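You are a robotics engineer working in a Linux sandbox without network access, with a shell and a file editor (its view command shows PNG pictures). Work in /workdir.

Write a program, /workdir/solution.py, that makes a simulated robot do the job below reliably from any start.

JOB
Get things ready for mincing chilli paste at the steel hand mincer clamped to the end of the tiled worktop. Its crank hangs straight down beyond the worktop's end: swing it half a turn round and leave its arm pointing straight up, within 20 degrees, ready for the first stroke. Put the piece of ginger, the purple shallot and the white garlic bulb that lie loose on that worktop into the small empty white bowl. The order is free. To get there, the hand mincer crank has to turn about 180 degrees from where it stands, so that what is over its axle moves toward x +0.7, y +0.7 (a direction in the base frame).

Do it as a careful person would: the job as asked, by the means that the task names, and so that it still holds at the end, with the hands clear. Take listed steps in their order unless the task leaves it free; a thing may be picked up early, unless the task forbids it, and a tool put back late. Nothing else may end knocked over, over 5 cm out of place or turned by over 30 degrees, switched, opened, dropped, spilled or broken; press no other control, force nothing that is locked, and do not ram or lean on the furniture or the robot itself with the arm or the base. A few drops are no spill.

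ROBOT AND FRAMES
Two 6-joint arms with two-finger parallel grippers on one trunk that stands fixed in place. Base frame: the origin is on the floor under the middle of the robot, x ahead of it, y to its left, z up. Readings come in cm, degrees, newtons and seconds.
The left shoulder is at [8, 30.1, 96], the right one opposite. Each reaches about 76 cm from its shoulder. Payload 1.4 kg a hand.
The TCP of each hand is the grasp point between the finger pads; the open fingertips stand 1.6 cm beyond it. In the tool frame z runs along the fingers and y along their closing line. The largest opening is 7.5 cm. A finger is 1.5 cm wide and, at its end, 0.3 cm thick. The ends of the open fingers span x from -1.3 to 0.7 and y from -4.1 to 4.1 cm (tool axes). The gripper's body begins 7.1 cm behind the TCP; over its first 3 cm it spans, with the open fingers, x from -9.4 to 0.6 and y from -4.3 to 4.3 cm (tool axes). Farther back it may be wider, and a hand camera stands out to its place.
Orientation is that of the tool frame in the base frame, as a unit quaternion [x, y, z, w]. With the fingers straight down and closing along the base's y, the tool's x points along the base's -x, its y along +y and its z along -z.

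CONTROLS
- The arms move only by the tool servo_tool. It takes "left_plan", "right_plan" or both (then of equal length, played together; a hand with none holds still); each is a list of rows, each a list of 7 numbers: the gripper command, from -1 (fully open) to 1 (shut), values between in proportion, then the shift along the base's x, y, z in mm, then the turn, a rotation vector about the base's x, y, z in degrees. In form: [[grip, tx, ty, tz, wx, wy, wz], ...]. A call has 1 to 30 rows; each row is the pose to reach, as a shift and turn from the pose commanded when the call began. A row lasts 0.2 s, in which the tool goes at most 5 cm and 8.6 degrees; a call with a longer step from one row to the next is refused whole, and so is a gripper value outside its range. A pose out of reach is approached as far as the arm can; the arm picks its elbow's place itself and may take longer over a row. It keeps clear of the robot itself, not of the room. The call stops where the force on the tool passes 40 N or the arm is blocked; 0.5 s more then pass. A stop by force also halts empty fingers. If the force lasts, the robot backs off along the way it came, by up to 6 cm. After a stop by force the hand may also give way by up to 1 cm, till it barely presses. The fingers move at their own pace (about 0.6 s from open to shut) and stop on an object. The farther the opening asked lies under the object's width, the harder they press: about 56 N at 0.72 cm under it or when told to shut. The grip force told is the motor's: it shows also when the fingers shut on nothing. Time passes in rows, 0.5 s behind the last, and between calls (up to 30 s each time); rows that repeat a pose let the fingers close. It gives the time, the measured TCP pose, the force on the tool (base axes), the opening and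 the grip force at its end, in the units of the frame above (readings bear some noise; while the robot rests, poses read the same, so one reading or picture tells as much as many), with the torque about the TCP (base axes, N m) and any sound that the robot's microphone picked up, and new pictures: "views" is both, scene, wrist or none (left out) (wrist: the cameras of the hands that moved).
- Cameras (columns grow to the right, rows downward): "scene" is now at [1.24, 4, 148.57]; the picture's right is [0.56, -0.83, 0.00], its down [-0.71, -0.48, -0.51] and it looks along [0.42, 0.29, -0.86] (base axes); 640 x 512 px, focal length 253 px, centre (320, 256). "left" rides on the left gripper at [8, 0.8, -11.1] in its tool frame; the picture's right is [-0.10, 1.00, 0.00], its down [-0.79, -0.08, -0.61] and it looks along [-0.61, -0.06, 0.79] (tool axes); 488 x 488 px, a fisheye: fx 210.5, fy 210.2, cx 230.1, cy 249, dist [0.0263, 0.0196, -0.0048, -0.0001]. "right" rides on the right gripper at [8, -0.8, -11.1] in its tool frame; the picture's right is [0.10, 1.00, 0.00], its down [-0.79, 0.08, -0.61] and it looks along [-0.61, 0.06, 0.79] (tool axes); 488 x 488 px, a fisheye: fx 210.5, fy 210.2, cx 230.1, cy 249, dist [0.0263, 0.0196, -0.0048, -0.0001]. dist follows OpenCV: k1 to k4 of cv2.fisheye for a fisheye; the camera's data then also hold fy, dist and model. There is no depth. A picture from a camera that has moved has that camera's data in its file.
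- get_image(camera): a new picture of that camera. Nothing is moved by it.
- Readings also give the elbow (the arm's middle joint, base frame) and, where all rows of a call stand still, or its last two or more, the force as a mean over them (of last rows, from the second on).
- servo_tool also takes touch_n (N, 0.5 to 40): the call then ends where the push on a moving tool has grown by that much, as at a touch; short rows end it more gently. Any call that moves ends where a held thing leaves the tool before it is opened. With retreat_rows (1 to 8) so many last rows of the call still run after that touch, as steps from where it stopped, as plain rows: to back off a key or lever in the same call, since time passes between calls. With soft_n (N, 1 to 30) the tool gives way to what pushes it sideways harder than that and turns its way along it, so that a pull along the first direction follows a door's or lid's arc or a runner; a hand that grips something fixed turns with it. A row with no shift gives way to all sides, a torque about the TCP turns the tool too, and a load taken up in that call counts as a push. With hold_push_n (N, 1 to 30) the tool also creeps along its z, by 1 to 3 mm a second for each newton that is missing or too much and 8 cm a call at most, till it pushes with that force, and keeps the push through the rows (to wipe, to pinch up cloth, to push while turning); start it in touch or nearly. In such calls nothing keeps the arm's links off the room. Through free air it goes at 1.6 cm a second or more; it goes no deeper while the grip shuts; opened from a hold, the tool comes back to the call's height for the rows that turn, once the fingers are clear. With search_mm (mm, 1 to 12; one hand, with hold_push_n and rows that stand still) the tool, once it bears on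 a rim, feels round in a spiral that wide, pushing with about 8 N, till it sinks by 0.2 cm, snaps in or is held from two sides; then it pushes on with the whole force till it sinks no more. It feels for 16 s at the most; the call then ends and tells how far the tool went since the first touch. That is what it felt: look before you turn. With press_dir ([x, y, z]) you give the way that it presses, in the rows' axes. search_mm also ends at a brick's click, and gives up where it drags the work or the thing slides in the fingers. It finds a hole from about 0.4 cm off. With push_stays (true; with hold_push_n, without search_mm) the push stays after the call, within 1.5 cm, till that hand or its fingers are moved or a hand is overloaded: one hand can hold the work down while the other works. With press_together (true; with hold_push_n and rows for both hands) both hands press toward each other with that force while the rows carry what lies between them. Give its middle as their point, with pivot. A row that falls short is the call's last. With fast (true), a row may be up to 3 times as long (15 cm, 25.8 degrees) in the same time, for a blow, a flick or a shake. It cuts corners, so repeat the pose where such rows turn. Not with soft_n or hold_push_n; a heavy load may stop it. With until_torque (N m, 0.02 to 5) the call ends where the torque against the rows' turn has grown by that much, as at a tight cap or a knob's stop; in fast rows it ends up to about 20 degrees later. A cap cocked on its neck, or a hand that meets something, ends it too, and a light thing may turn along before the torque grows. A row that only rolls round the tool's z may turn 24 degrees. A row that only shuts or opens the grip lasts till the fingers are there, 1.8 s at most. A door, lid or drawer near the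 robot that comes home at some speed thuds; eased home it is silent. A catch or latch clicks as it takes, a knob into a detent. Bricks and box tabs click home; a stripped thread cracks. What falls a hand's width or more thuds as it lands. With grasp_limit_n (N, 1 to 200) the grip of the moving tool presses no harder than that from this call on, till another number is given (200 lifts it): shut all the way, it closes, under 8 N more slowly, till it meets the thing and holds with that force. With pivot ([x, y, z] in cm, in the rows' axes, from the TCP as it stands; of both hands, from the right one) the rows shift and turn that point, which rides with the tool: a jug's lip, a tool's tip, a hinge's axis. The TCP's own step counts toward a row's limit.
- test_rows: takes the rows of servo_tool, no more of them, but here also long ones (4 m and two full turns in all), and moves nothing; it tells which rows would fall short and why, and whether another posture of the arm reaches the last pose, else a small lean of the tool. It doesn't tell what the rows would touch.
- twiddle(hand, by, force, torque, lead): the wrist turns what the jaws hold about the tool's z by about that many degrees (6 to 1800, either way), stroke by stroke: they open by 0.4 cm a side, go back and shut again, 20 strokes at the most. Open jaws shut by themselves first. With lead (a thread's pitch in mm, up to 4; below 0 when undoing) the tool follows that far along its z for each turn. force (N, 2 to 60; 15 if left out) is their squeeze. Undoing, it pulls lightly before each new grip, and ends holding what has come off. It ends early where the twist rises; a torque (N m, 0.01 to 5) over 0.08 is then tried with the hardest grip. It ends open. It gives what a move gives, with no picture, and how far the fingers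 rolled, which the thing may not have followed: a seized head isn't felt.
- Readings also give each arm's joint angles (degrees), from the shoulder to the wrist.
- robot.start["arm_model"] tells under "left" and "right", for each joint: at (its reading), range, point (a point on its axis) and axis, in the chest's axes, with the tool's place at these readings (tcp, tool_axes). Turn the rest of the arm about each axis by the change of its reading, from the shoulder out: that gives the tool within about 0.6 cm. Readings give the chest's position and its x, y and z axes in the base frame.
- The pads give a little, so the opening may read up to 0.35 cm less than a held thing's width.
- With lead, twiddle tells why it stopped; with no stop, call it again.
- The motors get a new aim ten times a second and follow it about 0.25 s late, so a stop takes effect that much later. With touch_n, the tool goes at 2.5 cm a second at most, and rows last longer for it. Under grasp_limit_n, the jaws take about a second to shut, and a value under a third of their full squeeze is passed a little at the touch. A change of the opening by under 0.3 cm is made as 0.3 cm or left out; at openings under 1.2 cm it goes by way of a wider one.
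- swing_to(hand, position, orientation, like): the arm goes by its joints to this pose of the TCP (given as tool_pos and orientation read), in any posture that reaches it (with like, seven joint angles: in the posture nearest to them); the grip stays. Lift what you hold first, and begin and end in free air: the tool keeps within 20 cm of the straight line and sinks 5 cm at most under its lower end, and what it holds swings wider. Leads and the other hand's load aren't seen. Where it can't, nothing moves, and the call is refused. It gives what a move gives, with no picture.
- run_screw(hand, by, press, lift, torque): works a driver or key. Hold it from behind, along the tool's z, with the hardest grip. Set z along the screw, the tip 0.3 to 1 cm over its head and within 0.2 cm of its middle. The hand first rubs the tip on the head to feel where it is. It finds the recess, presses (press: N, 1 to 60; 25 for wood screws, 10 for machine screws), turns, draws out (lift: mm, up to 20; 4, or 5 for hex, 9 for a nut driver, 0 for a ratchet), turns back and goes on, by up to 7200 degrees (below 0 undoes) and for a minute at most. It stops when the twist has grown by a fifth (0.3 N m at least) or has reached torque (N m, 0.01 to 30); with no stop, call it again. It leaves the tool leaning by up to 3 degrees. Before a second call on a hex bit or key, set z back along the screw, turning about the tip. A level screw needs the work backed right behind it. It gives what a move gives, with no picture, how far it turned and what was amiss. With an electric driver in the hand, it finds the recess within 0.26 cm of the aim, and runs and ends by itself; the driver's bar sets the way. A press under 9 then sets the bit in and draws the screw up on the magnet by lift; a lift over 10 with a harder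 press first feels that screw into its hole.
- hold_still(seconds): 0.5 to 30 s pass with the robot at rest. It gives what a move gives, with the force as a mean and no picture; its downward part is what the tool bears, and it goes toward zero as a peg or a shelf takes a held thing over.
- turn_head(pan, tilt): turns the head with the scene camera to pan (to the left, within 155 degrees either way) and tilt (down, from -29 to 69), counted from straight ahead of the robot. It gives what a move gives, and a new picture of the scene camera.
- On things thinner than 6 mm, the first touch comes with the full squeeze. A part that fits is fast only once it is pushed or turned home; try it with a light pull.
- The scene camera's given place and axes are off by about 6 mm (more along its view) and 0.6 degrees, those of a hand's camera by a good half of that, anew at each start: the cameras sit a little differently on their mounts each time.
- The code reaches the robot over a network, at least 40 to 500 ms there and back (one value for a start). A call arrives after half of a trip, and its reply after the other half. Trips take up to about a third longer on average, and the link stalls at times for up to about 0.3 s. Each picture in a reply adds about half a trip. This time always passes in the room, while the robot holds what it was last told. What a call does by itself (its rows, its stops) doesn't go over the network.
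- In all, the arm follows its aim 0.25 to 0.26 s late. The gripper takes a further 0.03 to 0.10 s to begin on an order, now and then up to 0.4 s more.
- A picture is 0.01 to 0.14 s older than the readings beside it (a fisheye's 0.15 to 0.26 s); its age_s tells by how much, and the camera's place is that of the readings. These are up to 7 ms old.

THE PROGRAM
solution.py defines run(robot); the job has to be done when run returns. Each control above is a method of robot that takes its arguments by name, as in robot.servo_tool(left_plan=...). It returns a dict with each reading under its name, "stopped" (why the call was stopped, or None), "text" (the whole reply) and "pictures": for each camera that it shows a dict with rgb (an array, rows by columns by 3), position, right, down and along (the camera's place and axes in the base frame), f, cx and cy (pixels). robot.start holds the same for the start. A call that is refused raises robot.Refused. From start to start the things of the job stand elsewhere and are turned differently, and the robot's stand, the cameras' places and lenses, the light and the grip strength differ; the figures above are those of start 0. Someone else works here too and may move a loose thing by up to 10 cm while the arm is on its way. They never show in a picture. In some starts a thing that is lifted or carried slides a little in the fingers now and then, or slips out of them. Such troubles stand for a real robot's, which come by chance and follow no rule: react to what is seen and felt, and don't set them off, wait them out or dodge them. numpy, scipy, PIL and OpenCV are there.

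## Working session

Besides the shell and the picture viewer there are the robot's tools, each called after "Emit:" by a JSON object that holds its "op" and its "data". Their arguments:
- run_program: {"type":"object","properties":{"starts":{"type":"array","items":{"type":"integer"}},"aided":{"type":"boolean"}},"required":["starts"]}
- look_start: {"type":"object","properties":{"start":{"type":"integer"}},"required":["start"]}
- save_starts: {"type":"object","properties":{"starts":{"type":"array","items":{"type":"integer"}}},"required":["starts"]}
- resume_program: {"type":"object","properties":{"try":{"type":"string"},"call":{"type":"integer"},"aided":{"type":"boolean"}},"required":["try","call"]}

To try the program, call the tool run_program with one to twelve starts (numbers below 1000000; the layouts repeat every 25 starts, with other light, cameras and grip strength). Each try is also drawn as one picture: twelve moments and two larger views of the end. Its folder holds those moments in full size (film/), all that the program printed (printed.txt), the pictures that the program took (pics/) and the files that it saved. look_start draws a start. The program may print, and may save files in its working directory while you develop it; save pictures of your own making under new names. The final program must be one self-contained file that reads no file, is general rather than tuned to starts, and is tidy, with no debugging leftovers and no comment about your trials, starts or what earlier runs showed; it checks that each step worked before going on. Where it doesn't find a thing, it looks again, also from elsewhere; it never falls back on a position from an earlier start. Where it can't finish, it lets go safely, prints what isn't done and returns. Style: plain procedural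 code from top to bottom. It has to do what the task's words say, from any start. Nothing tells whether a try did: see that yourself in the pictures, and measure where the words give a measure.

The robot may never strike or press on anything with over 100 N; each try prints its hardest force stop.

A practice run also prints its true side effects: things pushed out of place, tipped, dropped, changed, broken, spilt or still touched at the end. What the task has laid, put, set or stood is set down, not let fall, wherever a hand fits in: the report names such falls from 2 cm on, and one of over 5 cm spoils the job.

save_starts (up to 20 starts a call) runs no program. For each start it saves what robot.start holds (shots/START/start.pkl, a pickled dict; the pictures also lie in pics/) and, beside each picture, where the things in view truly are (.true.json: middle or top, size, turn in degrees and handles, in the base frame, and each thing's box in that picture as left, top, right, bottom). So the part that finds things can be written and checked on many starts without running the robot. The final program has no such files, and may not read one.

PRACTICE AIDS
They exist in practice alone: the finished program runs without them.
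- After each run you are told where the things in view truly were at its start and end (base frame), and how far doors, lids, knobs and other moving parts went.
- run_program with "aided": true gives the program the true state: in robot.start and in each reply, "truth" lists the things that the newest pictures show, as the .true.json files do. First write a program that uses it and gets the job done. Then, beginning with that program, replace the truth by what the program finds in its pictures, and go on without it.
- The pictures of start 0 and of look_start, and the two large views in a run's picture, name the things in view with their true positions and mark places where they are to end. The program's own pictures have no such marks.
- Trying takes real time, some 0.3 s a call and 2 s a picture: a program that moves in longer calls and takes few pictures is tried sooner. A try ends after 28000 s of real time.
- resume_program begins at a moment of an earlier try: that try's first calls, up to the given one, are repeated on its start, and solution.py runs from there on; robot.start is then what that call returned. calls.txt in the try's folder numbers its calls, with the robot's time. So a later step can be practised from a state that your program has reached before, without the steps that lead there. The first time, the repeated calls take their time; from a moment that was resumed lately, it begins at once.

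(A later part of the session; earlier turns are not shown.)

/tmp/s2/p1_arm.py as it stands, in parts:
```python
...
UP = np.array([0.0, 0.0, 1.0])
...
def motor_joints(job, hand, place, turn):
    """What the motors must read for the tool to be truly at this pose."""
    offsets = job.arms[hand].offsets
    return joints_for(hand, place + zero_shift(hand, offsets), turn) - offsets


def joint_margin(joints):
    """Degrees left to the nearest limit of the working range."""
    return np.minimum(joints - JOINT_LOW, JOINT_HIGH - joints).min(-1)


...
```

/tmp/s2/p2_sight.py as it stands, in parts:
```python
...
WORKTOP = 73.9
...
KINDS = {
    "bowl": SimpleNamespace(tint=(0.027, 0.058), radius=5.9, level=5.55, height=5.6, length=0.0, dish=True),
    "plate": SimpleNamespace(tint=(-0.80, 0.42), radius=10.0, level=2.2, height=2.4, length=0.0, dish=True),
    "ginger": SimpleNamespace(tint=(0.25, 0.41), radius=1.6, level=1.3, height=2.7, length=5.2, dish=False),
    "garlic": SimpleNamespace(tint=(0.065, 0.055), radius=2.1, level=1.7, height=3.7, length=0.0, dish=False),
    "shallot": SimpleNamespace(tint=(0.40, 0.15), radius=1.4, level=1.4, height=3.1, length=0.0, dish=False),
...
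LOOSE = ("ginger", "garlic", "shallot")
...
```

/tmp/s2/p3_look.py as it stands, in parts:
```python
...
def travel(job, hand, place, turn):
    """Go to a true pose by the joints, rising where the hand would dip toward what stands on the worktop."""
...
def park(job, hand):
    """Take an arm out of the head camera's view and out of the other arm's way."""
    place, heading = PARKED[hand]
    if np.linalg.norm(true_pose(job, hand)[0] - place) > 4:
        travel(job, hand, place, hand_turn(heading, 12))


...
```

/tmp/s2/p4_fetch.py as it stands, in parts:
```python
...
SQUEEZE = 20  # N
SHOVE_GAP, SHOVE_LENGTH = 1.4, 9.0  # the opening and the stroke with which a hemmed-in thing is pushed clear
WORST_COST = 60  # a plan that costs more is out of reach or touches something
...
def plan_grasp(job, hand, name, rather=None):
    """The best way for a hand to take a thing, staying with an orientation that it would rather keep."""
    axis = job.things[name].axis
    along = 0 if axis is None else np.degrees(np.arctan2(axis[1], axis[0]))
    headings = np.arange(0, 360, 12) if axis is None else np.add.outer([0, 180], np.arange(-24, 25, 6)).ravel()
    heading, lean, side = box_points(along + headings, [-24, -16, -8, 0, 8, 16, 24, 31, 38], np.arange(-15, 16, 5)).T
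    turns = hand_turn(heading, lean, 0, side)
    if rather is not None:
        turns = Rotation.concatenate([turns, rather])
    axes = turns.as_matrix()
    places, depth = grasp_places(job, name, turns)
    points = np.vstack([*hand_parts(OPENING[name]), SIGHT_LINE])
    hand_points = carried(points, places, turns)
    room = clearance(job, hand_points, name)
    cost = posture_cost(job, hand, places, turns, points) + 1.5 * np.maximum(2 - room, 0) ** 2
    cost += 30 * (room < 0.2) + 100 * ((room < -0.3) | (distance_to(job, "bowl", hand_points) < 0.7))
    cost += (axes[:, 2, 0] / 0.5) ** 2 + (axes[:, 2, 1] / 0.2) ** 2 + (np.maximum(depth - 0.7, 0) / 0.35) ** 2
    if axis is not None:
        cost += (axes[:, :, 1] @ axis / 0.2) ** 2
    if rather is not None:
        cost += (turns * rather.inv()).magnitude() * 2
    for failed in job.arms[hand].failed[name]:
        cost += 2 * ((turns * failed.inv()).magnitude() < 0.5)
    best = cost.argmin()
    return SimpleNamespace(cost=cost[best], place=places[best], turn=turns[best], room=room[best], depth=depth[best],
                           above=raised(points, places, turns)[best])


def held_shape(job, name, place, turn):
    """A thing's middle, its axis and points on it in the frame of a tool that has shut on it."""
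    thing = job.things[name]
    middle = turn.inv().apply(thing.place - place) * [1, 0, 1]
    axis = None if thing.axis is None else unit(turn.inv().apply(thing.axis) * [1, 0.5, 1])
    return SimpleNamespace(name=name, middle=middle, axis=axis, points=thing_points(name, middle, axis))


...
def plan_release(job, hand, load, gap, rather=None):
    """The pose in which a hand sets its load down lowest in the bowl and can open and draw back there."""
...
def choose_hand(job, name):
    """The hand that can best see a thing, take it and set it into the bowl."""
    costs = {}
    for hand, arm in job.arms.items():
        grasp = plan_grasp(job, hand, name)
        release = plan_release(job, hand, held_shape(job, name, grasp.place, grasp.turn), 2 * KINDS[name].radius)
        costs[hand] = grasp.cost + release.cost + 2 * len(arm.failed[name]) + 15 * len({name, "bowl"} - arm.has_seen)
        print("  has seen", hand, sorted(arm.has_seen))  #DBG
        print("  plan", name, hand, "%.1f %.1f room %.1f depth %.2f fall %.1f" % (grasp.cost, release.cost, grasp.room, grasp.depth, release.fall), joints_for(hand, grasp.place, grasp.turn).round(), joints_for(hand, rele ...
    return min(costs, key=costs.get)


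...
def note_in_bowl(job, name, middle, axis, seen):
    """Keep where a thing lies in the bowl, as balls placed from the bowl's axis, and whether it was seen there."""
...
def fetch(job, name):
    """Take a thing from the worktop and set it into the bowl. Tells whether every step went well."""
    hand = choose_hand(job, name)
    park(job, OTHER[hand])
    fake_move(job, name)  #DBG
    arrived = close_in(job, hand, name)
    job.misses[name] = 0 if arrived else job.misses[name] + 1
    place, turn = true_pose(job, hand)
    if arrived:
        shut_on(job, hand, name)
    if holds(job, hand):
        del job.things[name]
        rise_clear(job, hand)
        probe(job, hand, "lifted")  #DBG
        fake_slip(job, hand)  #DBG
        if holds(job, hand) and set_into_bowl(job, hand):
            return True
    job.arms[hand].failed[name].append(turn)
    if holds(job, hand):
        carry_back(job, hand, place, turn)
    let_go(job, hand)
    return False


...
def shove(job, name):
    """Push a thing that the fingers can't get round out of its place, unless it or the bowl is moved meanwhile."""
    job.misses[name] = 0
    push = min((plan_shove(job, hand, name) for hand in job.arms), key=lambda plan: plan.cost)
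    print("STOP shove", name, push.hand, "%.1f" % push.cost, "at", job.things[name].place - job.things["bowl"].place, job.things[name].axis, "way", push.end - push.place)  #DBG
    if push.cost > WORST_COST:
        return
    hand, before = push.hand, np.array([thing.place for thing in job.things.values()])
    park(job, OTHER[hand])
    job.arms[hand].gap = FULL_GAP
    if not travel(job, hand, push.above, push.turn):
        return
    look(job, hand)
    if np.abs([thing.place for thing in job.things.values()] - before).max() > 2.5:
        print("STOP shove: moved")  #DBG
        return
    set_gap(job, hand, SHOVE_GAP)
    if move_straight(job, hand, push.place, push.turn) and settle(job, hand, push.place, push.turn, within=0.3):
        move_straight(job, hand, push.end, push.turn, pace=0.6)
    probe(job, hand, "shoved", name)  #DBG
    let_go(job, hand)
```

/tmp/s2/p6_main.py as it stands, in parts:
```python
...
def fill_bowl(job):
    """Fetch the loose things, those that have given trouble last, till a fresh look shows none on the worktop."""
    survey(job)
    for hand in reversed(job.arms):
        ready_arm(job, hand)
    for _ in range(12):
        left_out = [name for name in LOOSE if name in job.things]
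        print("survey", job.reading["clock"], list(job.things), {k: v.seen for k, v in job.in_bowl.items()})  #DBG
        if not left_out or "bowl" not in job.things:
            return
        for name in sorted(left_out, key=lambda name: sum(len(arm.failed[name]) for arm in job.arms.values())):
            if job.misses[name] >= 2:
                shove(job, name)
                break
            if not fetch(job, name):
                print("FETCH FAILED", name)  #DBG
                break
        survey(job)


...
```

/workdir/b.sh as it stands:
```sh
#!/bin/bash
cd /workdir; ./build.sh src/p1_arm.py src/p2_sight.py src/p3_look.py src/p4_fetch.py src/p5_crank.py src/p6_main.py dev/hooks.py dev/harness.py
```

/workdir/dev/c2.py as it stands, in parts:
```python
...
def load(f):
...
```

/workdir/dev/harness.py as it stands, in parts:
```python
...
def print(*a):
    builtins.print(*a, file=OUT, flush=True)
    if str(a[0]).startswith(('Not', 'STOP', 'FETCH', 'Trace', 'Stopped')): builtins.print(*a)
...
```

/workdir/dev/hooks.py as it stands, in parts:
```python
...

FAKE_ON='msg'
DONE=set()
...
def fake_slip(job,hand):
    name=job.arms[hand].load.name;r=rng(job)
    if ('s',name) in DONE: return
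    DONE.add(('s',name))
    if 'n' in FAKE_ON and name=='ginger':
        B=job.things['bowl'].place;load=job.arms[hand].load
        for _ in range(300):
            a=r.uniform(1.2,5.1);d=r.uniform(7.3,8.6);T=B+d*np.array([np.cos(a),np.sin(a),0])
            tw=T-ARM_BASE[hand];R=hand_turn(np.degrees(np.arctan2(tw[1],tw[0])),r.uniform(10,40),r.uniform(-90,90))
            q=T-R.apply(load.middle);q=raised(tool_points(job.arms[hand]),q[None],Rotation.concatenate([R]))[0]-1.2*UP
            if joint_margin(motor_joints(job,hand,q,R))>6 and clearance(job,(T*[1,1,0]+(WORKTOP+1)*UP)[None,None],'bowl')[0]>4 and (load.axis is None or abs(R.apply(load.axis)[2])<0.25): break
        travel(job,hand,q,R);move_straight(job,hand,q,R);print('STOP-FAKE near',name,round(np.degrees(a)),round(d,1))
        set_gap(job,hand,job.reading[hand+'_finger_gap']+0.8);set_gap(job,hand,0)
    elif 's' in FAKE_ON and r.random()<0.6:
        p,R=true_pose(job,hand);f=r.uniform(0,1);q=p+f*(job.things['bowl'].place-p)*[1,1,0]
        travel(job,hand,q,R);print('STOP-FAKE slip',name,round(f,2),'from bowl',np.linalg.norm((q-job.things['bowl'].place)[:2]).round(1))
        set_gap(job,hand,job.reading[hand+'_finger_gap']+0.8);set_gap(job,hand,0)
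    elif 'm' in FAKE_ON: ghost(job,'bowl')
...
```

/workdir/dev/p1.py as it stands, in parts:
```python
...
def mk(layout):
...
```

View /workdir/runs/047_start2035/film.png

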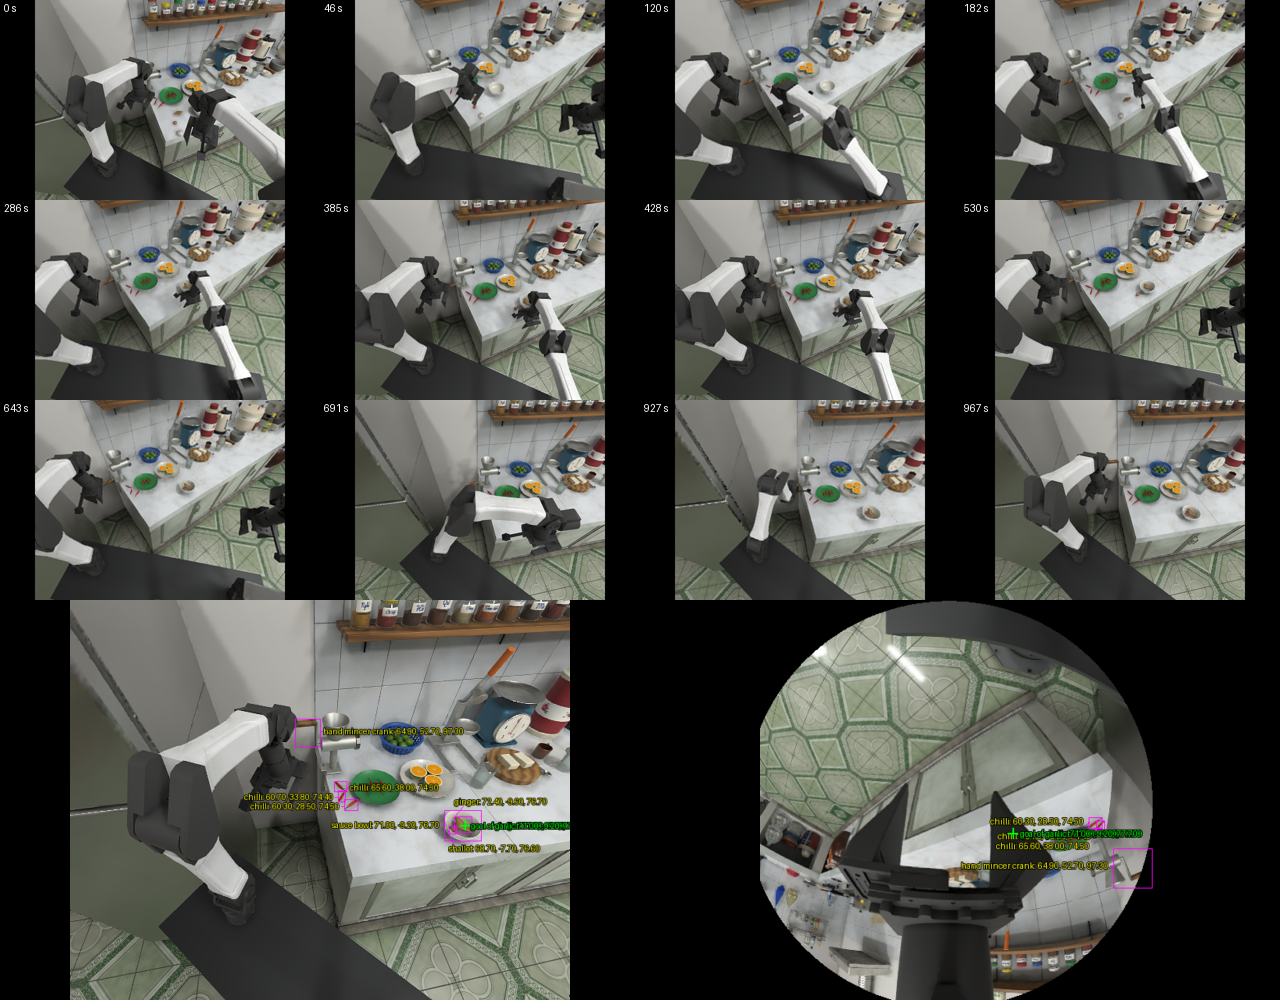

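```bash
cd /workdir; python3 - <<'EOF'
import pickle,numpy as np
np.set_printoptions(suppress=True,linewidth=200,precision=0)
L=pickle.load(open('runs/047_start2035/log.pkl','rb'))
for i in list(range(77,90))+list(range(127,150)):
    e=L[i];r=e['r']
    if 'right_tool_pos' in r: print(i,e['call'][:5],len(e['kw'].get('right_plan',[])),np.array(r['right_tool_pos']),'F',np.array(r['right_contact_force']),'g',r['right_finger_gap'],'J',np.array(r['right_joint angles']),np.array(e['kw']['right_plan'][-1][1:]) if 'right_plan' in e['kw'] else '','STOP' if r.get('stopped') else '')
print([l for l in L[131]['r']['text'].split('\n') if 'reach' in l or 'stop' in l])
EOF
grep -n -A1 -B1 swing_to runs/045_start70012/calls.txt runs/046_start74603/calls.txt | cut -c1-80 | head -24
```

```text
77 servo 6 [48. 14. 84.] F [ 1.  0. -3.] g 2.64 J [ 50.  59.   0.  53.  33. 112.  33.] [ 1. -0. 87.  0. -0. -0.] 
78 servo 11 [64.  0. 86.] F [-5. -2.  1.] g 2.64 J [ 29.  76.   0.  18.  45. 101.  15.] [ 195. -213.   -4.   -3.   -0.    0.] 
79 swing 0 [62. -1. 82.] F [-17.  -9.  -5.] g 2.64 J [ 29.  77.   0.  22.  46. 101.  15.]  
80 servo 4 [61. -1. 80.] F [11.  7. -2.] g 3.46 J [ 29.  76.   0.  27.  45. 101.  15.] [0. 0. 0. 0. 0. 0.] STOP
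81 swing 0 [61. -1. 80.] F [ 4.  2. -1.] g 3.46 J [ 30.  76.   0.  28.  44. 101.  15.]  
82 servo 4 [61. -1. 81.] F [-11.  -6.  -0.] g 0.0 J [ 29.  75.   0.  27.  45. 100.  15.] [0. 0. 0. 0. 0. 0.] 
83 servo 4 [61. -1. 81.] F [-0. -1.  1.] g 1.1 J [ 30.  75.   0.  26.  45. 100.  15.] [0. 0. 0. 0. 0. 0.] 
84 servo 3 [60. -2. 80.] F [11.  7. -0.] g 1.1 J [ 30.  75.   0.  28.  48. 100.  15.] [ 2.  2. 22.  0. -1. -0.] STOP
85 swing 0 [59. -2. 79.] F [-11.  -7.   0.] g 1.1 J [ 29.  76.   0.  29.  48. 100.  15.]  
86 servo 6 [60. -2. 84.] F [12.  6.  1.] g 1.1 J [ 30.  67.   0.  36.  45. 101.  16.] [-1.  5. 53.  2. -4. -0.] 
87 servo 1 [60. -2. 85.] F [-9. -5. -1.] g 1.1 J [ 30.  66.   0.  36.  45. 101.  16.] [ 0. -3. -4. -0.  1. -0.] 
88 servo 20 [ 29. -36.  99.] F [3. 2. 2.] g 1.1 J [-14. -13.   0. 113.  65.  87. -12.] [-310. -340.  146.   -2.   18.  -12.] 
89 turn_ 0 [ 29. -36.  99.] F [2. 1. 1.] g 1.1 J [-14. -13.   0. 113.  65.  87. -12.]  
128 servo 4 [43.  8. 77.] F [-4. -4.  1.] g 4.08 J [ 39.  63.   0.  60.  51.  82. 100.] [0. 0. 0. 0. 0. 0.] 
129 servo 7 [42.  8. 84.] F [ 3.  2. -3.] g 4.08 J [ 39.  58.   0.  51.  66.  82. 100.] [ 1. -1. 92.  0. -0. -0.] 
130 servo 8 [57. -5. 86.] F [-9. -3. -4.] g 4.08 J [20. 72.  0. 22. 73. 83. 81.] [ 107. -147.   -8.   -2.    0.    0.] 
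131 servo 4 [56. -5. 82.] F [-3. -1. -3.] g 4.88 J [20. 74.  0. 26. 72. 83. 81.] [0. 0. 0. 0. 0. 0.] STOP
132 swing 0 [55. -5. 81.] F [10.  4. -1.] g 4.1 J [20. 75.  0. 26. 72. 83. 81.]  
133 servo 4 [54. -6. 80.] F [ 6.  2. -1.] g 3.8 J [20. 75.  0. 28. 73. 83. 81.] [0. 0. 0. 0. 0. 0.] STOP
134 swing 0 [55. -6. 80.] F [-9. -4.  1.] g 3.8 J [20. 75.  0. 27. 74. 83. 81.]  
135 servo 4 [54. -6. 80.] F [ 3.  1. -0.] g 4.9 J [20. 76.  0. 27. 74. 83. 81.] [0. 0. 0. 0. 0. 0.] 
136 servo 2 [54. -6. 80.] F [ 7.  3. -2.] g 4.9 J [20. 75.  0. 27. 75. 83. 81.] [-1. -1. 13. -0.  0.  0.] 
137 servo 6 [55. -6. 79.] F [ 3.  2. -3.] g 4.9 J [20. 76.  0. 26. 72. 83. 81.] [-2. -5. 29. -0. -0. -0.] STOP
138 swing 0 [55. -6. 79.] F [-5. -2.  1.] g 4.9 J [20. 76.  0. 27. 72. 83. 81.]  
139 servo 5 [55. -6. 79.] F [13.  4. -2.] g 4.9 J [20. 77.  0. 27. 72. 83. 81.] [-5. -2. 47. -0.  0. -0.] STOP
140 swing 0 [55. -6. 79.] F [-13.  -4.   1.] g 4.9 J [20. 76.  0. 28. 71. 83. 81.]  
141 servo 22 [56. -6. 81.] F [ 9.  3. -2.] g 4.9 J [19. 75.  0. 26. 71. 83. 79.] [-259. -298.  205.  -18.  -17.   58.] STOP
142 swing 0 [57. -6. 82.] F [-14.  -4.   1.] g 4.9 J [19. 74.  0. 26. 71. 83. 79.]  
143 turn_ 0 [55. -6. 80.] F [-35. -12.  -4.] g 4.9 J [19. 74.  0. 28. 72. 83. 79.]  
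144 turn_ 0 [55. -6. 80.] F [10.  4. -2.] g 4.9 J [19. 76.  0. 26. 72. 83. 79.]  
145 turn_ 0 [56. -6. 80.] F [10.  2. -1.] g 4.9 J [19. 76.  0. 26. 71. 83. 79.]  
146 servo 21 [56. -6. 80.] F [11.  5. -1.] g 4.9 J [19. 74.  0. 28. 70. 83. 79.] [-273. -296.  184.  -20.  -14.   57.] STOP
147 swing 0 [55. -6. 80.] F [-11.  -4.  -1.] g 4.9 J [19. 75.  0. 27. 72. 83. 79.]  
148 servo 0 [55. -6. 79.] F [12.  3. -2.] g 4.9 J [19. 76.  0. 28. 71. 83. 79.]  
149 servo 0 [55. -6. 79.] F [10.  4. -3.] g 4.9 J [19. 76.  0. 28. 71. 83. 79.]  
["right hand out of reach, approached as far as the arm can: row 1 (row 1: the arm can't take that pose from this posture; short by 0.0 cm and 12.0 degrees)", 'stops so far: 3, the hardest at 40 N', 'stopped in row 1 (right hand): the force on the tool passed its limit at 40 N (the readings are from after the stop); the commanded pose is now the measured one']
runs/045_start70012/calls.txt-133-133 192.5 s servo_tool
runs/045_start70012/calls.txt:134:134 193.2 s swing_to
runs/045_start70012/calls.txt-135-135 195.9 s servo_tool
runs/045_start70012/calls.txt:136:136 196.7 s swing_to
runs/045_start70012/calls.txt-137-137 199.1 s servo_tool
runs/045_start70012/calls.txt-138-138 200.7 s servo_tool
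runs/045_start70012/calls.txt:139:139 201.5 s swing_to
runs/045_start70012/calls.txt-140-140 204.2 s servo_tool
runs/045_start70012/calls.txt:141:141 205.0 s swing_to
runs/045_start70012/calls.txt-142-142 207.1 s servo_tool
--
runs/046_start74603/calls.txt-106-106 187.6 s servo_tool
runs/046_start74603/calls.txt:107:107 188.6 s swing_to
runs/046_start74603/calls.txt-108-108 189.8 s servo_tool
```

```bash
cd /workdir; cat > dev/p3.py <<'EOF'
exec(open('/workdir/dev/p1.py').read().split("if __name__")[0])
from multiprocessing import Pool
def one(xy):
    job=mk(LAY);job.things['bowl'].place=np.r_[xy,WORKTOP+5.55];worst=0;fall=0
    if min(np.linalg.norm((job.things[n].place[:2]-xy)) for n in LOOSE)<10: return '   -   '
    for name in LOOSE:
        hand=choose_hand(job,name)
        g=plan_grasp(job,hand,name);load=held_shape(job,name,g.place,g.turn)
        r=plan_release(job,hand,load,2*KINDS[name].radius-0.2)
        if max(g.cost,r.cost)>WORST_COST: return '  X%s  '%name[:2]
        m=r.place+r.turn.apply(load.middle)-r.fall*UP;ax=None if load.axis is None else r.turn.apply(load.axis)
        worst=max(worst,g.cost+r.cost);fall=max(fall,r.fall);note_in_bowl(job,name,m,ax,True)
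    return '%3.0f/%.1f'%(worst,fall)
LAY=int(sys.argv[1])
if __name__=='__main__':
    xs=[66,69,72,75,78];ys=[10,6,2,-2,-6,-10,-14]
    with Pool(2) as P: R=P.map(one,[np.array([x,y],float) for y in ys for x in xs])
    print('layout',LAY,'x',xs)
    for i,y in enumerate(ys): print('%4d'%y,*R[i*5:i*5+5])
EOF
python3 dev/p3.py 14; python3 dev/p3.py 17; python3 - <<'EOF'
import glob,pickle,numpy as np,re
np.set_printoptions(suppress=True,precision=1)
for f in sorted(glob.glob('/workdir/runs/*/log.pkl')):
    if int(f.split('/')[-2][:3])<12: continue
    try: L=pickle.load(open(f,'rb'))
    except Exception: continue
    last=None
    for i,e in enumerate(L):
        for t in (e.get('r') or {}).get('truth') or []:
            if t['name']=='sauce bowl':
                c=np.array(t['centre'])
                if last is not None and np.linalg.norm(c-last)>2.5: print(f.split('/')[-2],i,last[:2],'->',c[:2])
                last=c
EOF
```

```text
layout 14 x [66, 69, 72, 75, 78]
  10    -       -     22/2.5  25/3.2   Xgi  
   6    -       -     23/2.8  25/4.1   Xgi  
   2   9/2.2  13/2.5  16/3.6   Xgi     Xgi  
  -2    -     10/2.7  14/2.9   Xgi     Xgi  
  -6    -     12/2.3   Xsh     Xsh     Xgi  
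 -10    -      Xsh     Xsh     Xsh     Xgi  
 -14   Xsh     Xsh     Xsh     Xsh     Xsh  
layout 17 x [66, 69, 72, 75, 78]
  10   5/2.1   8/2.1  11/2.5  16/3.2   Xgi  
   6   7/2.0   8/2.5  11/2.8  21/4.1   Xgi  
   2   8/2.2  11/2.5  15/3.6   Xgi     Xgi  
  -2   7/2.5  10/2.7  22/4.1   Xgi     Xgi  
  -6  10/2.7  17/3.4   Xgi     Xgi     Xgi  
 -10  16/3.3   Xgi     Xgi     Xgi     Xgi  
 -14   Xgi     Xgi     Xgi     Xgi     Xgi  
023_start24 232 [58.9  1.6] -> [56.9  0.5]
023_start24 234 [56.9  0.5] -> [63.5 -3.2]
023_start24 237 [63.5 -3.2] -> [63.1 -3.5]
023_start24 240 [62.7 -3.6] -> [61.7 -1.7]
047_start2035 43 [67.  -1.2] -> [70.8 -9.3]
```

```bash
cd /workdir; python3 - <<'EOF'
p='src/p4_fetch.py';s=open(p).read()
s=s.replace('''    """The hand that can best see a thing, take it and set it into the bowl."""''','''    """The hand that can best see a thing, take it and set it into the bowl, or None where neither can."""''')
s=s.replace('''        costs[hand] = grasp.cost + release.cost + 2 * len(arm.failed[name]) + 15 * len({name, "bowl"} - arm.has_seen)
        print("  has seen", hand, sorted(arm.has_seen))  #DBG
''','''        if max(grasp.cost, release.cost) < WORST_COST:
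            unseen = {name, "bowl"} - arm.has_seen
            costs[hand] = grasp.cost + release.cost + 2 * len(arm.failed[name]) + 15 * len(unseen)
''')
s=s.replace("    return min(costs, key=costs.get)\n","    return min(costs, key=costs.get, default=None)\n")
s=s.replace('''    hand = choose_hand(job, name)
    park(''','''    hand = choose_hand(job, name)
    if hand is None:
        job.misses[name] += 1
        return False
    park(''')
s=s.replace('''    best = cost.argmin()
    return SimpleNamespace(cost=cost[best], place=places[best], turn=turns[best], above=above[best],
''','''    cost += 100 * fake_barred(job, hand)  #DBG
    best = cost.argmin()
    return SimpleNamespace(cost=cost[best], place=places[best], turn=turns[best], above=above[best],
''')
s=s.replace('''"""Push a thing that the fingers can't get round out of its place, unless it or the bowl is moved meanwhile."""''','''"""Push a thing that no hand can fetch toward the open middle, unless it or the bowl is moved meanwhile."""''')
s=s.replace("with which a hemmed-in thing is pushed clear","with which an ill-placed thing is pushed clear")
open(p,'w').write(s)
p='src/p6_main.py';s=open(p).read()
s=s.replace('''    for _ in range(12):
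        left_out = [name for name in LOOSE if name in job.things]
''','''    for _ in range(16):
        left_out = {name: job.misses[name] + sum(len(arm.failed[name]) for arm in job.arms.values())
                    for name in LOOSE if name in job.things}
''')
s=s.replace("sorted(left_out, key=lambda name: sum(len(arm.failed[name]) for arm in job.arms.values()))","sorted(left_out, key=left_out.get)")
open(p,'w').write(s)
open('dev/hooks.py','a').write('''
def fake_barred(job,hand):
    return 'b' in FAKE_ON and hand=='left'
''')
s=open('dev/hooks.py').read()
s=s.replace("        travel(job,hand,q,R);print('STOP-FAKE slip'","        while joint_margin(motor_joints(job,hand,q,R))<2 and f>0.02: f*=0.85;q=p+f*(job.things['bowl'].place-p)*[1,1,0]\n        travel(job,hand,q,R);print('STOP-FAKE slip'")
s=s.replace("FAKE_ON='msg'","FAKE_ON='b'")
open('dev/hooks.py','w').write(s)
EOF
sed -n '/^def fill_bowl/,/^def raise_crank/p' src/p6_main.py; ./b.sh
```

```text
def fill_bowl(job):
    """Fetch the loose things, those that have given trouble last, till a fresh look shows none on the worktop."""
    survey(job)
    for hand in reversed(job.arms):
        ready_arm(job, hand)
    for _ in range(16):
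        left_out = {name: job.misses[name] + sum(len(arm.failed[name]) for arm in job.arms.values())
                    for name in LOOSE if name in job.things}
        print("survey", job.reading["clock"], list(job.things), {k: v.seen for k, v in job.in_bowl.items()})  #DBG
        if not left_out or "bowl" not in job.things:
            return
        for name in sorted(left_out, key=left_out.get):
            if job.misses[name] >= 2:
                shove(job, name)
                break
            if not fetch(job, name):
                print("FETCH FAILED", name)  #DBG
                break
        survey(job)


def raise_crank(job):
1535 solution.py
```

Emit:
{"op": "run_program", "data": {"starts": [2060,2064,2061,2069,2062,2067], "aided": true}}

```text
start 2060: the program ran to its end; ended at 319 s after 196 calls; force stops 0; side effects: none; picture: runs/048_start2060/film.png
truly, at the start (base frame, cm): hand mincer crank middle [65.5, 53.3, 79.6], turned to 0.0 degrees (shut 0.0, open 360.0); ginger middle [58.2, 13.5, 75.2], turned 138.0 degrees; sauce bowl middle [67.0, -1.2, 76.7], turned 110.0 degrees; shallot middle [49.3, 12.4, 75.4], turned 89.0 degrees; garlic middle [43.2, 6.7, 75.8], turned -143.0 degrees; chilli middle [60.3, 28.5, 74.5], turned 165.0 degrees; chilli middle [60.7, 33.8, 74.4], turned 6.0 degrees
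truly, at the end (base frame, cm): hand mincer crank middle [65.4, 53.2, 97.3], turned to 179.4 degrees (shut 0.0, open 360.0); ginger middle [67.4, -2.2, 78.1], turned -28.0 degrees; sauce bowl middle [66.9, -1.2, 76.7], turned 108.0 degrees; shallot middle [64.4, -2.7, 76.7], turned 102.0 degrees; garlic middle [67.8, 1.2, 77.3], turned 31.0 degrees; chilli middle [60.7, 33.8, 74.4], turned 6.0 degrees; chilli middle [60.3, 28.5, 74.5], turned 165.0 degrees; chilli middle [65.6, 38.0, 74.5], turned -109.0 degrees
truly, parts that move: hand mincer crank turns from 0 (shut) to 360 (open) degrees: 0 at the start, 0 to 179.4 on the way, 179.4 at the end
FETCH FAILED ginger
FETCH FAILED ginger
STOP shove ginger left 3.8 at [-8.52 14.53 -4.25] [-0.67  0.74  0.  ] way [-6.36 -6.36  0.  ]

start 2064: the program ran to its end; ended at 313 s after 176 calls; force stops 0; side effects: none; picture: runs/048_start2064/film.png
truly, at the start (base frame, cm): hand mincer crank middle [69.0, 49.8, 79.6], turned to 0.0 degrees (shut 0.0, open 360.0); ginger middle [49.1, 5.5, 75.2], turned -140.0 degrees; sauce bowl middle [67.7, 0.2, 76.7], turned 123.0 degrees; shallot middle [61.6, 11.8, 75.4], turned 80.0 degrees; garlic middle [58.2, -7.4, 75.8], turned -87.0 degrees; chilli middle [63.8, 24.9, 74.5], turned 165.0 degrees; chilli middle [64.2, 30.3, 74.4], turned 6.0 degrees
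truly, at the end (base frame, cm): hand mincer crank middle [68.9, 49.7, 97.3], turned to 179.1 degrees (shut 0.0, open 360.0); ginger middle [67.1, 1.8, 76.9], turned -164.0 degrees; sauce bowl middle [67.8, 0.1, 76.7], turned 127.0 degrees; shallot middle [68.1, -3.8, 78.7], turned 98.0 degrees; garlic middle [69.9, -1.0, 77.3], turned -167.0 degrees; chilli middle [64.2, 30.3, 74.4], turned 6.0 degrees; chilli middle [63.8, 24.9, 74.5], turned 165.0 degrees
truly, parts that move: hand mincer crank turns from 0 (shut) to 360 (open) degrees: 0 at the start, -8.6 to 179.1 on the way, 179.1 at the end
FETCH FAILED shallot
FETCH FAILED shallot
STOP shove shallot left 4.3 at [-6.   11.46 -4.15] None way [-6.36 -6.36  0.  ]
STOP-REACH 119 ["right hand out of reach, approached as far as the arm can: row 1 (row 1: the arm can't take that pose from this posture; short by 0.0 cm and 3.0 degrees)"]

start 2061: the program ran to its end; ended at 351 s after 187 calls; force stops 0; side effects: none; picture: runs/048_start2061/film.png
truly, at the start (base frame, cm): hand mincer crank middle [65.5, 53.3, 79.6], turned to 0.0 degrees (shut 0.0, open 360.0); ginger middle [54.1, 21.2, 75.2], turned -153.0 degrees; sauce bowl middle [65.0, 2.6, 76.7], turned -154.0 degrees; shallot middle [47.9, 13.7, 75.4], turned -14.0 degrees; garlic middle [46.2, 5.9, 75.8], turned 85.0 degrees; chilli middle [60.7, 33.8, 74.4], turned 6.0 degrees; chilli middle [60.3, 28.5, 74.5], turned 165.0 degrees
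truly, at the end (base frame, cm): hand mincer crank middle [65.4, 53.3, 97.3], turned to 179.7 degrees (shut 0.0, open 360.0); ginger middle [64.1, 3.0, 77.8], turned -150.0 degrees; sauce bowl middle [64.9, 2.6, 76.7], turned -154.0 degrees; shallot middle [64.9, 5.9, 76.9], turned 16.0 degrees; garlic middle [67.0, 0.8, 77.4], turned -135.0 degrees; chilli middle [60.7, 33.8, 74.4], turned 6.0 degrees; chilli middle [60.3, 28.5, 74.5], turned 165.0 degrees; chilli middle [65.6, 38.0, 74.5], turned -109.0 degrees
truly, parts that move: hand mincer crank turns from 0 (shut) to 360 (open) degrees: 0 at the start, 0 to 179.7 on the way, 179.7 at the end
FETCH FAILED ginger
FETCH FAILED ginger
STOP shove ginger left 5.3 at [-10.54  18.7   -4.25] [-0.95 -0.32  0.  ] way [-2.33 -8.69  0.  ]

start 2069: the program ran to its end; ended at 355 s after 203 calls; force stops 0; side effects: none; picture: runs/048_start2069/film.png
truly, at the start (base frame, cm): hand mincer crank middle [61.9, 56.9, 79.6], turned to 0.0 degrees (shut 0.0, open 360.0); ginger middle [52.9, 22.3, 75.2], turned 126.0 degrees; sauce bowl middle [59.6, 5.3, 76.7], turned -135.0 degrees; shallot middle [48.9, 16.8, 75.4], turned 130.0 degrees; garlic middle [42.9, 8.6, 75.8], turned -133.0 degrees; chilli middle [56.8, 32.0, 74.5], turned 165.0 degrees; chilli middle [57.1, 37.3, 74.4], turned 6.0 degrees; chilli middle [62.0, 41.5, 74.5], turned -109.0 degrees
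truly, at the end (base frame, cm): hand mincer crank middle [61.9, 56.8, 97.3], turned to 179.8 degrees (shut 0.0, open 360.0); ginger middle [57.8, 5.0, 76.9], turned -87.0 degrees; sauce bowl middle [59.6, 5.3, 76.7], turned -135.0 degrees; shallot middle [60.8, 2.7, 76.7], turned 79.0 degrees; garlic middle [61.7, 6.7, 77.2], turned 100.0 degrees; chilli middle [57.1, 37.3, 74.4], turned 6.0 degrees; chilli middle [56.8, 32.0, 74.5], turned 165.0 degrees; chilli middle [62.0, 41.5, 74.5], turned -109.0 degrees; chilli middle [66.7, 30.7, 75.2], turned -150.0 degrees
truly, parts that move: hand mincer crank turns from 0 (shut) to 360 (open) degrees: 0 at the start, 0 to 179.8 on the way, 179.8 at the end
FETCH FAILED ginger
FETCH FAILED ginger
STOP shove ginger left 5.8 at [-6.59 16.93 -4.25] [-0.55  0.83  0.  ] way [-2.33 -8.69  0.  ]
FETCH FAILED ginger
FETCH FAILED ginger
STOP shove ginger left 4.5 at [-8.04 10.83 -4.25] [-0.74  0.68  0.  ] way [-6.36 -6.36  0.  ]

start 2062: the program ran to its end; ended at 326 s after 184 calls; force stops 0; side effects: none; picture: runs/048_start2062/film.png
truly, at the start (base frame, cm): hand mincer crank middle [69.0, 49.8, 79.6], turned to 0.0 degrees (shut 0.0, open 360.0); ginger middle [56.3, 13.6, 75.2], turned 91.0 degrees; sauce bowl middle [66.5, 1.1, 76.7], turned -123.0 degrees; shallot middle [47.3, 7.2, 75.4], turned 137.0 degrees; garlic middle [56.9, -6.6, 75.8], turned -155.0 degrees; chilli middle [64.2, 30.3, 74.4], turned 6.0 degrees; chilli middle [63.8, 24.9, 74.5], turned 165.0 degrees
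truly, at the end (base frame, cm): hand mincer crank middle [69.1, 49.9, 97.3], turned to 180.8 degrees (shut 0.0, open 360.0); ginger middle [65.4, -0.2, 77.1], turned -66.0 degrees; sauce bowl middle [66.5, 1.0, 76.7], turned -123.0 degrees; shallot middle [66.9, 3.9, 76.6], turned -71.0 degrees; garlic middle [69.1, 0.7, 77.2], turned 25.0 degrees; chilli middle [64.2, 30.3, 74.4], turned 6.0 degrees; chilli middle [63.8, 24.9, 74.5], turned 165.0 degrees
truly, parts that move: hand mincer crank turns from 0 (shut) to 360 (open) degrees: 0 at the start, -6.6 to 180.8 on the way, 180.8 at the end; dry goods cupboard left door turns from 0 (shut) to 105 (open) degrees: 0 at the start, 0 to 0 on the way, 0 at the end
FETCH FAILED ginger
FETCH FAILED ginger
STOP shove ginger left 2.9 at [-10.29  12.61  -4.25] [0.01 1.   0.  ] way [-4.5  -7.79  0.  ]
STOPPED 158 servo_tool stopped in row 3 (left hand): the arm was blocked (hand on something outside); the commanded pose is now the measured one
STOPPED 160 servo_tool stopped in row 10 (left hand): the arm was blocked (hand on something outside); the commanded pose is now the measured one
STOPPED 162 servo_tool stopped in row 10 (left hand): the arm was blocked (hand on something outside); the commanded pose is now the measured one
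STOPPED 164 servo_tool stopped in row 10 (left hand): the arm was blocked (hand on something outside); the commanded pose is now the measured one
STOPPED 166 servo_tool stopped in row 10 (left hand): the arm was blocked (hand on something outside); the commanded pose is now the measured one
STOPPED 168 servo_tool stopped in row 9 (left hand): the arm was blocked (hand on something outside); the commanded pose is now the measured one
STOPPED 170 servo_tool stopped in row 8 (left hand): the arm was blocked (hand on something outside); the commanded pose is now the measured one

start 2067: the program ran to its end; ended at 335 s after 187 calls; force stops 0; side effects: none; picture: runs/048_start2067/film.png
truly, at the start (base frame, cm): hand mincer crank middle [61.9, 56.9, 79.6], turned to 0.0 degrees (shut 0.0, open 360.0); ginger middle [47.7, 20.0, 75.2], turned -13.0 degrees; sauce bowl middle [66.8, 4.1, 76.7], turned -142.0 degrees; shallot middle [39.8, 11.4, 75.4], turned -138.0 degrees; garlic middle [45.7, 6.6, 75.8], turned -27.0 degrees; chilli middle [56.8, 32.0, 74.5], turned 165.0 degrees; chilli middle [57.1, 37.3, 74.4], turned 6.0 degrees
truly, at the end (base frame, cm): hand mincer crank middle [62.0, 56.9, 97.3], turned to 180.8 degrees (shut 0.0, open 360.0); ginger middle [66.3, 5.2, 78.6], turned 107.0 degrees; sauce bowl middle [66.8, 4.1, 76.7], turned -142.0 degrees; shallot middle [64.5, 3.6, 76.7], turned 127.0 degrees; garlic middle [69.3, 4.3, 77.3], turned 147.0 degrees; chilli middle [57.1, 37.3, 74.4], turned 6.0 degrees; chilli middle [56.8, 32.0, 74.5], turned 165.0 degrees; chilli middle [62.0, 41.5, 74.5], turned -109.0 degrees; chilli middle [66.7, 30.7, 75.2], turned -150.0 degrees
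truly, parts that move: hand mincer crank turns from 0 (shut) to 360 (open) degrees: 0 at the start, 0 to 180.8 on the way, 180.8 at the end
FETCH FAILED ginger
FETCH FAILED ginger
STOP shove ginger left 4.5 at [-19.02  15.93  -4.25] [-0.95  0.31  0.  ] way [ 2.33 -8.69  0.  ]
```

```bash
cd /workdir; cat final.sh b.sh; grep -n "FAKE_ON\|PROBE" dev/hooks.py | head; wc -l src/*.py; ls runs | tail -5
```

```text
#!/bin/bash
cd /workdir; python3 - <<'P'
import re
s=''.join(open('src/%s.py'%n).read() for n in('p1_arm','p2_sight','p3_look','p4_fetch','p5_crank','p6_main'))
s=''.join(l for l in s.splitlines(True) if not l.rstrip().endswith('#DBG'))
s=re.sub(r'\n{4,}','\n\n\n',s).rstrip()+'\n'
open('solution.py','w').write(s)
P
python3 -m py_compile solution.py && wc -l solution.py; grep -n -E "DBG|probe|fake_|TR\[|view\.(score|info)|open\(|job\.cost" solution.py
#!/bin/bash
cd /workdir; ./build.sh src/p1_arm.py src/p2_sight.py src/p3_look.py src/p4_fetch.py src/p5_crank.py src/p6_main.py dev/hooks.py dev/harness.py
3:SW=[];TRACE=0;PROBE=0
5:    if not PROBE: return True
14:FAKE_ON='b'
29:    if 'm' in FAKE_ON and ('m',name) not in DONE:
35:    if 'n' in FAKE_ON and name=='ginger':
44:    elif 's' in FAKE_ON and r.random()<0.6:
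49:    elif 'm' in FAKE_ON: ghost(job,'bowl')
51:    return goal+rng(job).choice([-16,14]) if 'g' in FAKE_ON else goal
54:    if 'x' in FAKE_ON and rng(job).random()<0.25:
60:    return 'b' in FAKE_ON and hand=='left'
  168 src/p1_arm.py
  452 src/p2_sight.py
  168 src/p3_look.py
  377 src/p4_fetch.py
  148 src/p5_crank.py
  121 src/p6_main.py
 1434 total
048_start2061
048_start2062
048_start2064
048_start2067
048_start2069
```

```bash
cd /workdir; cat src/p5_crank.py
```

```text
# ---------------------------------------------------------------- the crank

CRANK_RADIUS = 11.0
CRANK_SEARCH = np.array([58.0, 52.0, WORKTOP + KINDS["grip"].level]), 20  # middle and radius of what is searched
CRANK_TURN = hand_turn(45, 70, -90)  # fingers nearly level toward the wall, one over and one under the grip
CRANK_SQUEEZE = 6  # N, so light that the grip can turn between the fingers
GRIP_IN_TOOL = np.array([-0.8, 0.0, -2.6])
MOST_LEAD = 8.0  # cm by which the command may run ahead of the soft arm


def crank_arm(angle):
    """From the axle to the wooden grip. The angle is 0 when it hangs and grows as it swings up on the near side."""
    angle = np.radians(angle)
    return -CRANK_RADIUS * (np.multiply.outer(np.sin(angle), TO_WALL) + np.multiply.outer(np.cos(angle), UP))


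def spot_grip(job, view, place, reach):
    """Look for the crank's wooden grip, which lies level along the axle, beyond all that is on the worktop."""
    edge = max((thing.place @ OFF_END for thing in job.things.values()), default=-np.inf)
    sight = spot(view, "grip", place, reach, lambda points: points @ OFF_END > edge + 4)
    if sight is None or abs(unit(np.cross(view.turn.apply(sight.ray), sight.axis)) @ OFF_END) > 0.3:
        return None
    return sight


def crank_views(job):
    """Views of the crank with the hands clear of it, one after another: the head's, then the left hand's."""
    park(job, "right")
    travel(job, "left", [29, -2, 98], hand_turn(-45, 15))
    yield head_view(job, 35, 50)
    for place in ([42, 36, 106], [48, 30, 104]):
        travel(job, "left", place, hand_turn(40, 45))
        yield take_view(job, "left")


def find_axle(job):
    """Find the hanging grip, and give the place on the axle over it, or None."""
    for view in crank_views(job):
        calibrate(job)
        sight = spot_grip(job, view, *CRANK_SEARCH)
        if sight is not None:
            return sight.place - crank_arm(0)
    return None


def see_crank_angle(job, axle):
    """The crank's angle as it is seen with the hands clear, or None."""
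    for view in crank_views(job):
        calibrate(job)
        for rest in (180, 0):
            sight = spot_grip(job, view, axle + crank_arm(rest), 8)
            if sight is not None:
                angles = rest + np.arange(-40, 31)
                # A part of the grip may be hidden, so only the miss across the axle counts.
                misses = (axle + crank_arm(angles) - view.place) @ np.cross(view.turn.apply(sight.ray), OFF_END)
                return angles[np.abs(misses).argmin()]
    return None


def before_grip(place, distance):
    """The TCP's place when the hand is this far short of holding a grip there."""
    return place - CRANK_TURN.apply(GRIP_IN_TOOL + distance * UP)


def take_grip(job, place):
    """Close in on the grip, crossing the rays to it from view to view, and take hold. Tells whether it is held."""
    if not travel(job, "left", before_grip(place, 18) + 6 * UP, CRANK_TURN):
        return False
    weights, weighted, count = np.eye(3) / 2.0 ** 2, place / 2.0 ** 2, 0
    for distance, rise in ((18, 6), (13, -2), (7, 0)):
        if distance < 10 and not count:
            return False
        aim = before_grip(place, distance) + rise * UP
        if not move_straight(job, "left", aim, CRANK_TURN):
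            return False
        view = take_view(job, "left")
        calibrate(job)
        sight = spot_grip(job, view, place, 5)
        if sight is not None:
            ray = view.turn.apply(sight.ray)
            across = (np.eye(3) - np.outer(ray, ray)) / (0.012 * np.linalg.norm(place - view.place)) ** 2
            weights, weighted, count = weights + across, weighted + across @ view.place, count + 1
            place = np.linalg.solve(weights, weighted)
        print("  grip", distance, sight is not None, view.info, (place - TR["hand mincer crank"]["handles"][0]) @ ROOM_AXES.T)  #DBG
    aim = before_grip(place, 0)
    if count < 2 or not move_straight(job, "left", aim, CRANK_TURN) or not settle(job, "left", aim, CRANK_TURN, 0.3):
        return False
    return 1.7 < set_gap(job, "left", 0, grasp_limit_n=CRANK_SQUEEZE) < 3.2


def held_grip(job):
    """Where the grip is while the left hand holds it."""
    place, turn = true_pose(job, "left")
    return place + turn.apply(GRIP_IN_TOOL)


def yielding(joints, force):
    """By how much the left arm's soft joints give when the tool pushes with this force, and the tool with them."""
    place = tool_pose("left", joints)[0]
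    levers = (tool_pose("left", joints + 0.1 * np.eye(6))[0] - place) / np.radians(0.1)
    give = levers @ force / 100 / JOINT_STIFFNESS
    return np.degrees(give), give @ levers


def swing_crank(job, angle, goal):
    """Swing the held grip round the axle, pushing along the arc as hard as it takes. Gives the angle reached.

    The grip rolls along the fingers as it turns, so the middle of the hand's circle is tracked on the way.
    """
    axle, doubt = held_grip(job) - crank_arm(angle), 0.1 ** 2 * np.eye(3)
    fingers = CRANK_TURN.apply(UP)
    way, push = np.sign(goal - angle), 2.0
    for _ in range(40):
        left = way * (goal - angle)
        if left < 1.5:
            break
        steps = angle + way * np.minimum([4, 8], left)
        joints = motor_joints(job, "left", before_grip(axle + crank_arm(steps), 0), CRANK_TURN)
        along = way * unit(crank_arm(steps[-1] + 90))
        give, shift = yielding(joints[-1], along)
        push = min(push, MOST_LEAD / np.linalg.norm(shift))
        play(job, "left", joints + push * give, pace=1.0)
        if job.reading["left_finger_gap"] < 1.2:
            break
        spoke = held_grip(job) - axle
        spoke -= (spoke @ OFF_END) * OFF_END
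        outward = unit(spoke)
        doubt += 0.12 ** 2 * np.outer(fingers, fingers) + 0.02 ** 2 * np.eye(3)
        gain = doubt @ outward / (outward @ doubt @ outward + 0.05 ** 2)
        doubt -= np.outer(gain, outward @ doubt)
        step = gain * (np.linalg.norm(spoke) - CRANK_RADIUS)
        axle, spoke = axle + step, spoke - step
        angle = (np.degrees(np.arctan2(-spoke @ TO_WALL, -spoke @ UP)) + 90) % 360 - 90
        if TRACE: job.robot.get_image(camera="left")  #DBG
        SW.append("%.0f(%.0f):%.1f/%.1f" % (angle, TR["hand mincer crank"]["now"], push, (axle - TR["hand mincer crank"]["handles"][0]) @ TO_WALL + crank_arm(TR["hand mincer crank"]["now"]) @ TO_WALL))  #DBG
        short = np.radians(way * (steps[-1] - angle)) * CRANK_RADIUS
        push = np.clip(push + np.clip(0.6 * short / (shift @ along), -2.5, 2), -3, 14)
    play(job, "left", [read_joints(job, "left")], pace=1.0)
    return angle


def leave_grip(job):
    """Open the hand and draw it straight back from the grip."""
    set_gap(job, "left", FULL_GAP)
    place, turn = true_pose(job, "left")
    move_straight(job, "left", place - 11 * turn.apply(UP), turn)
```

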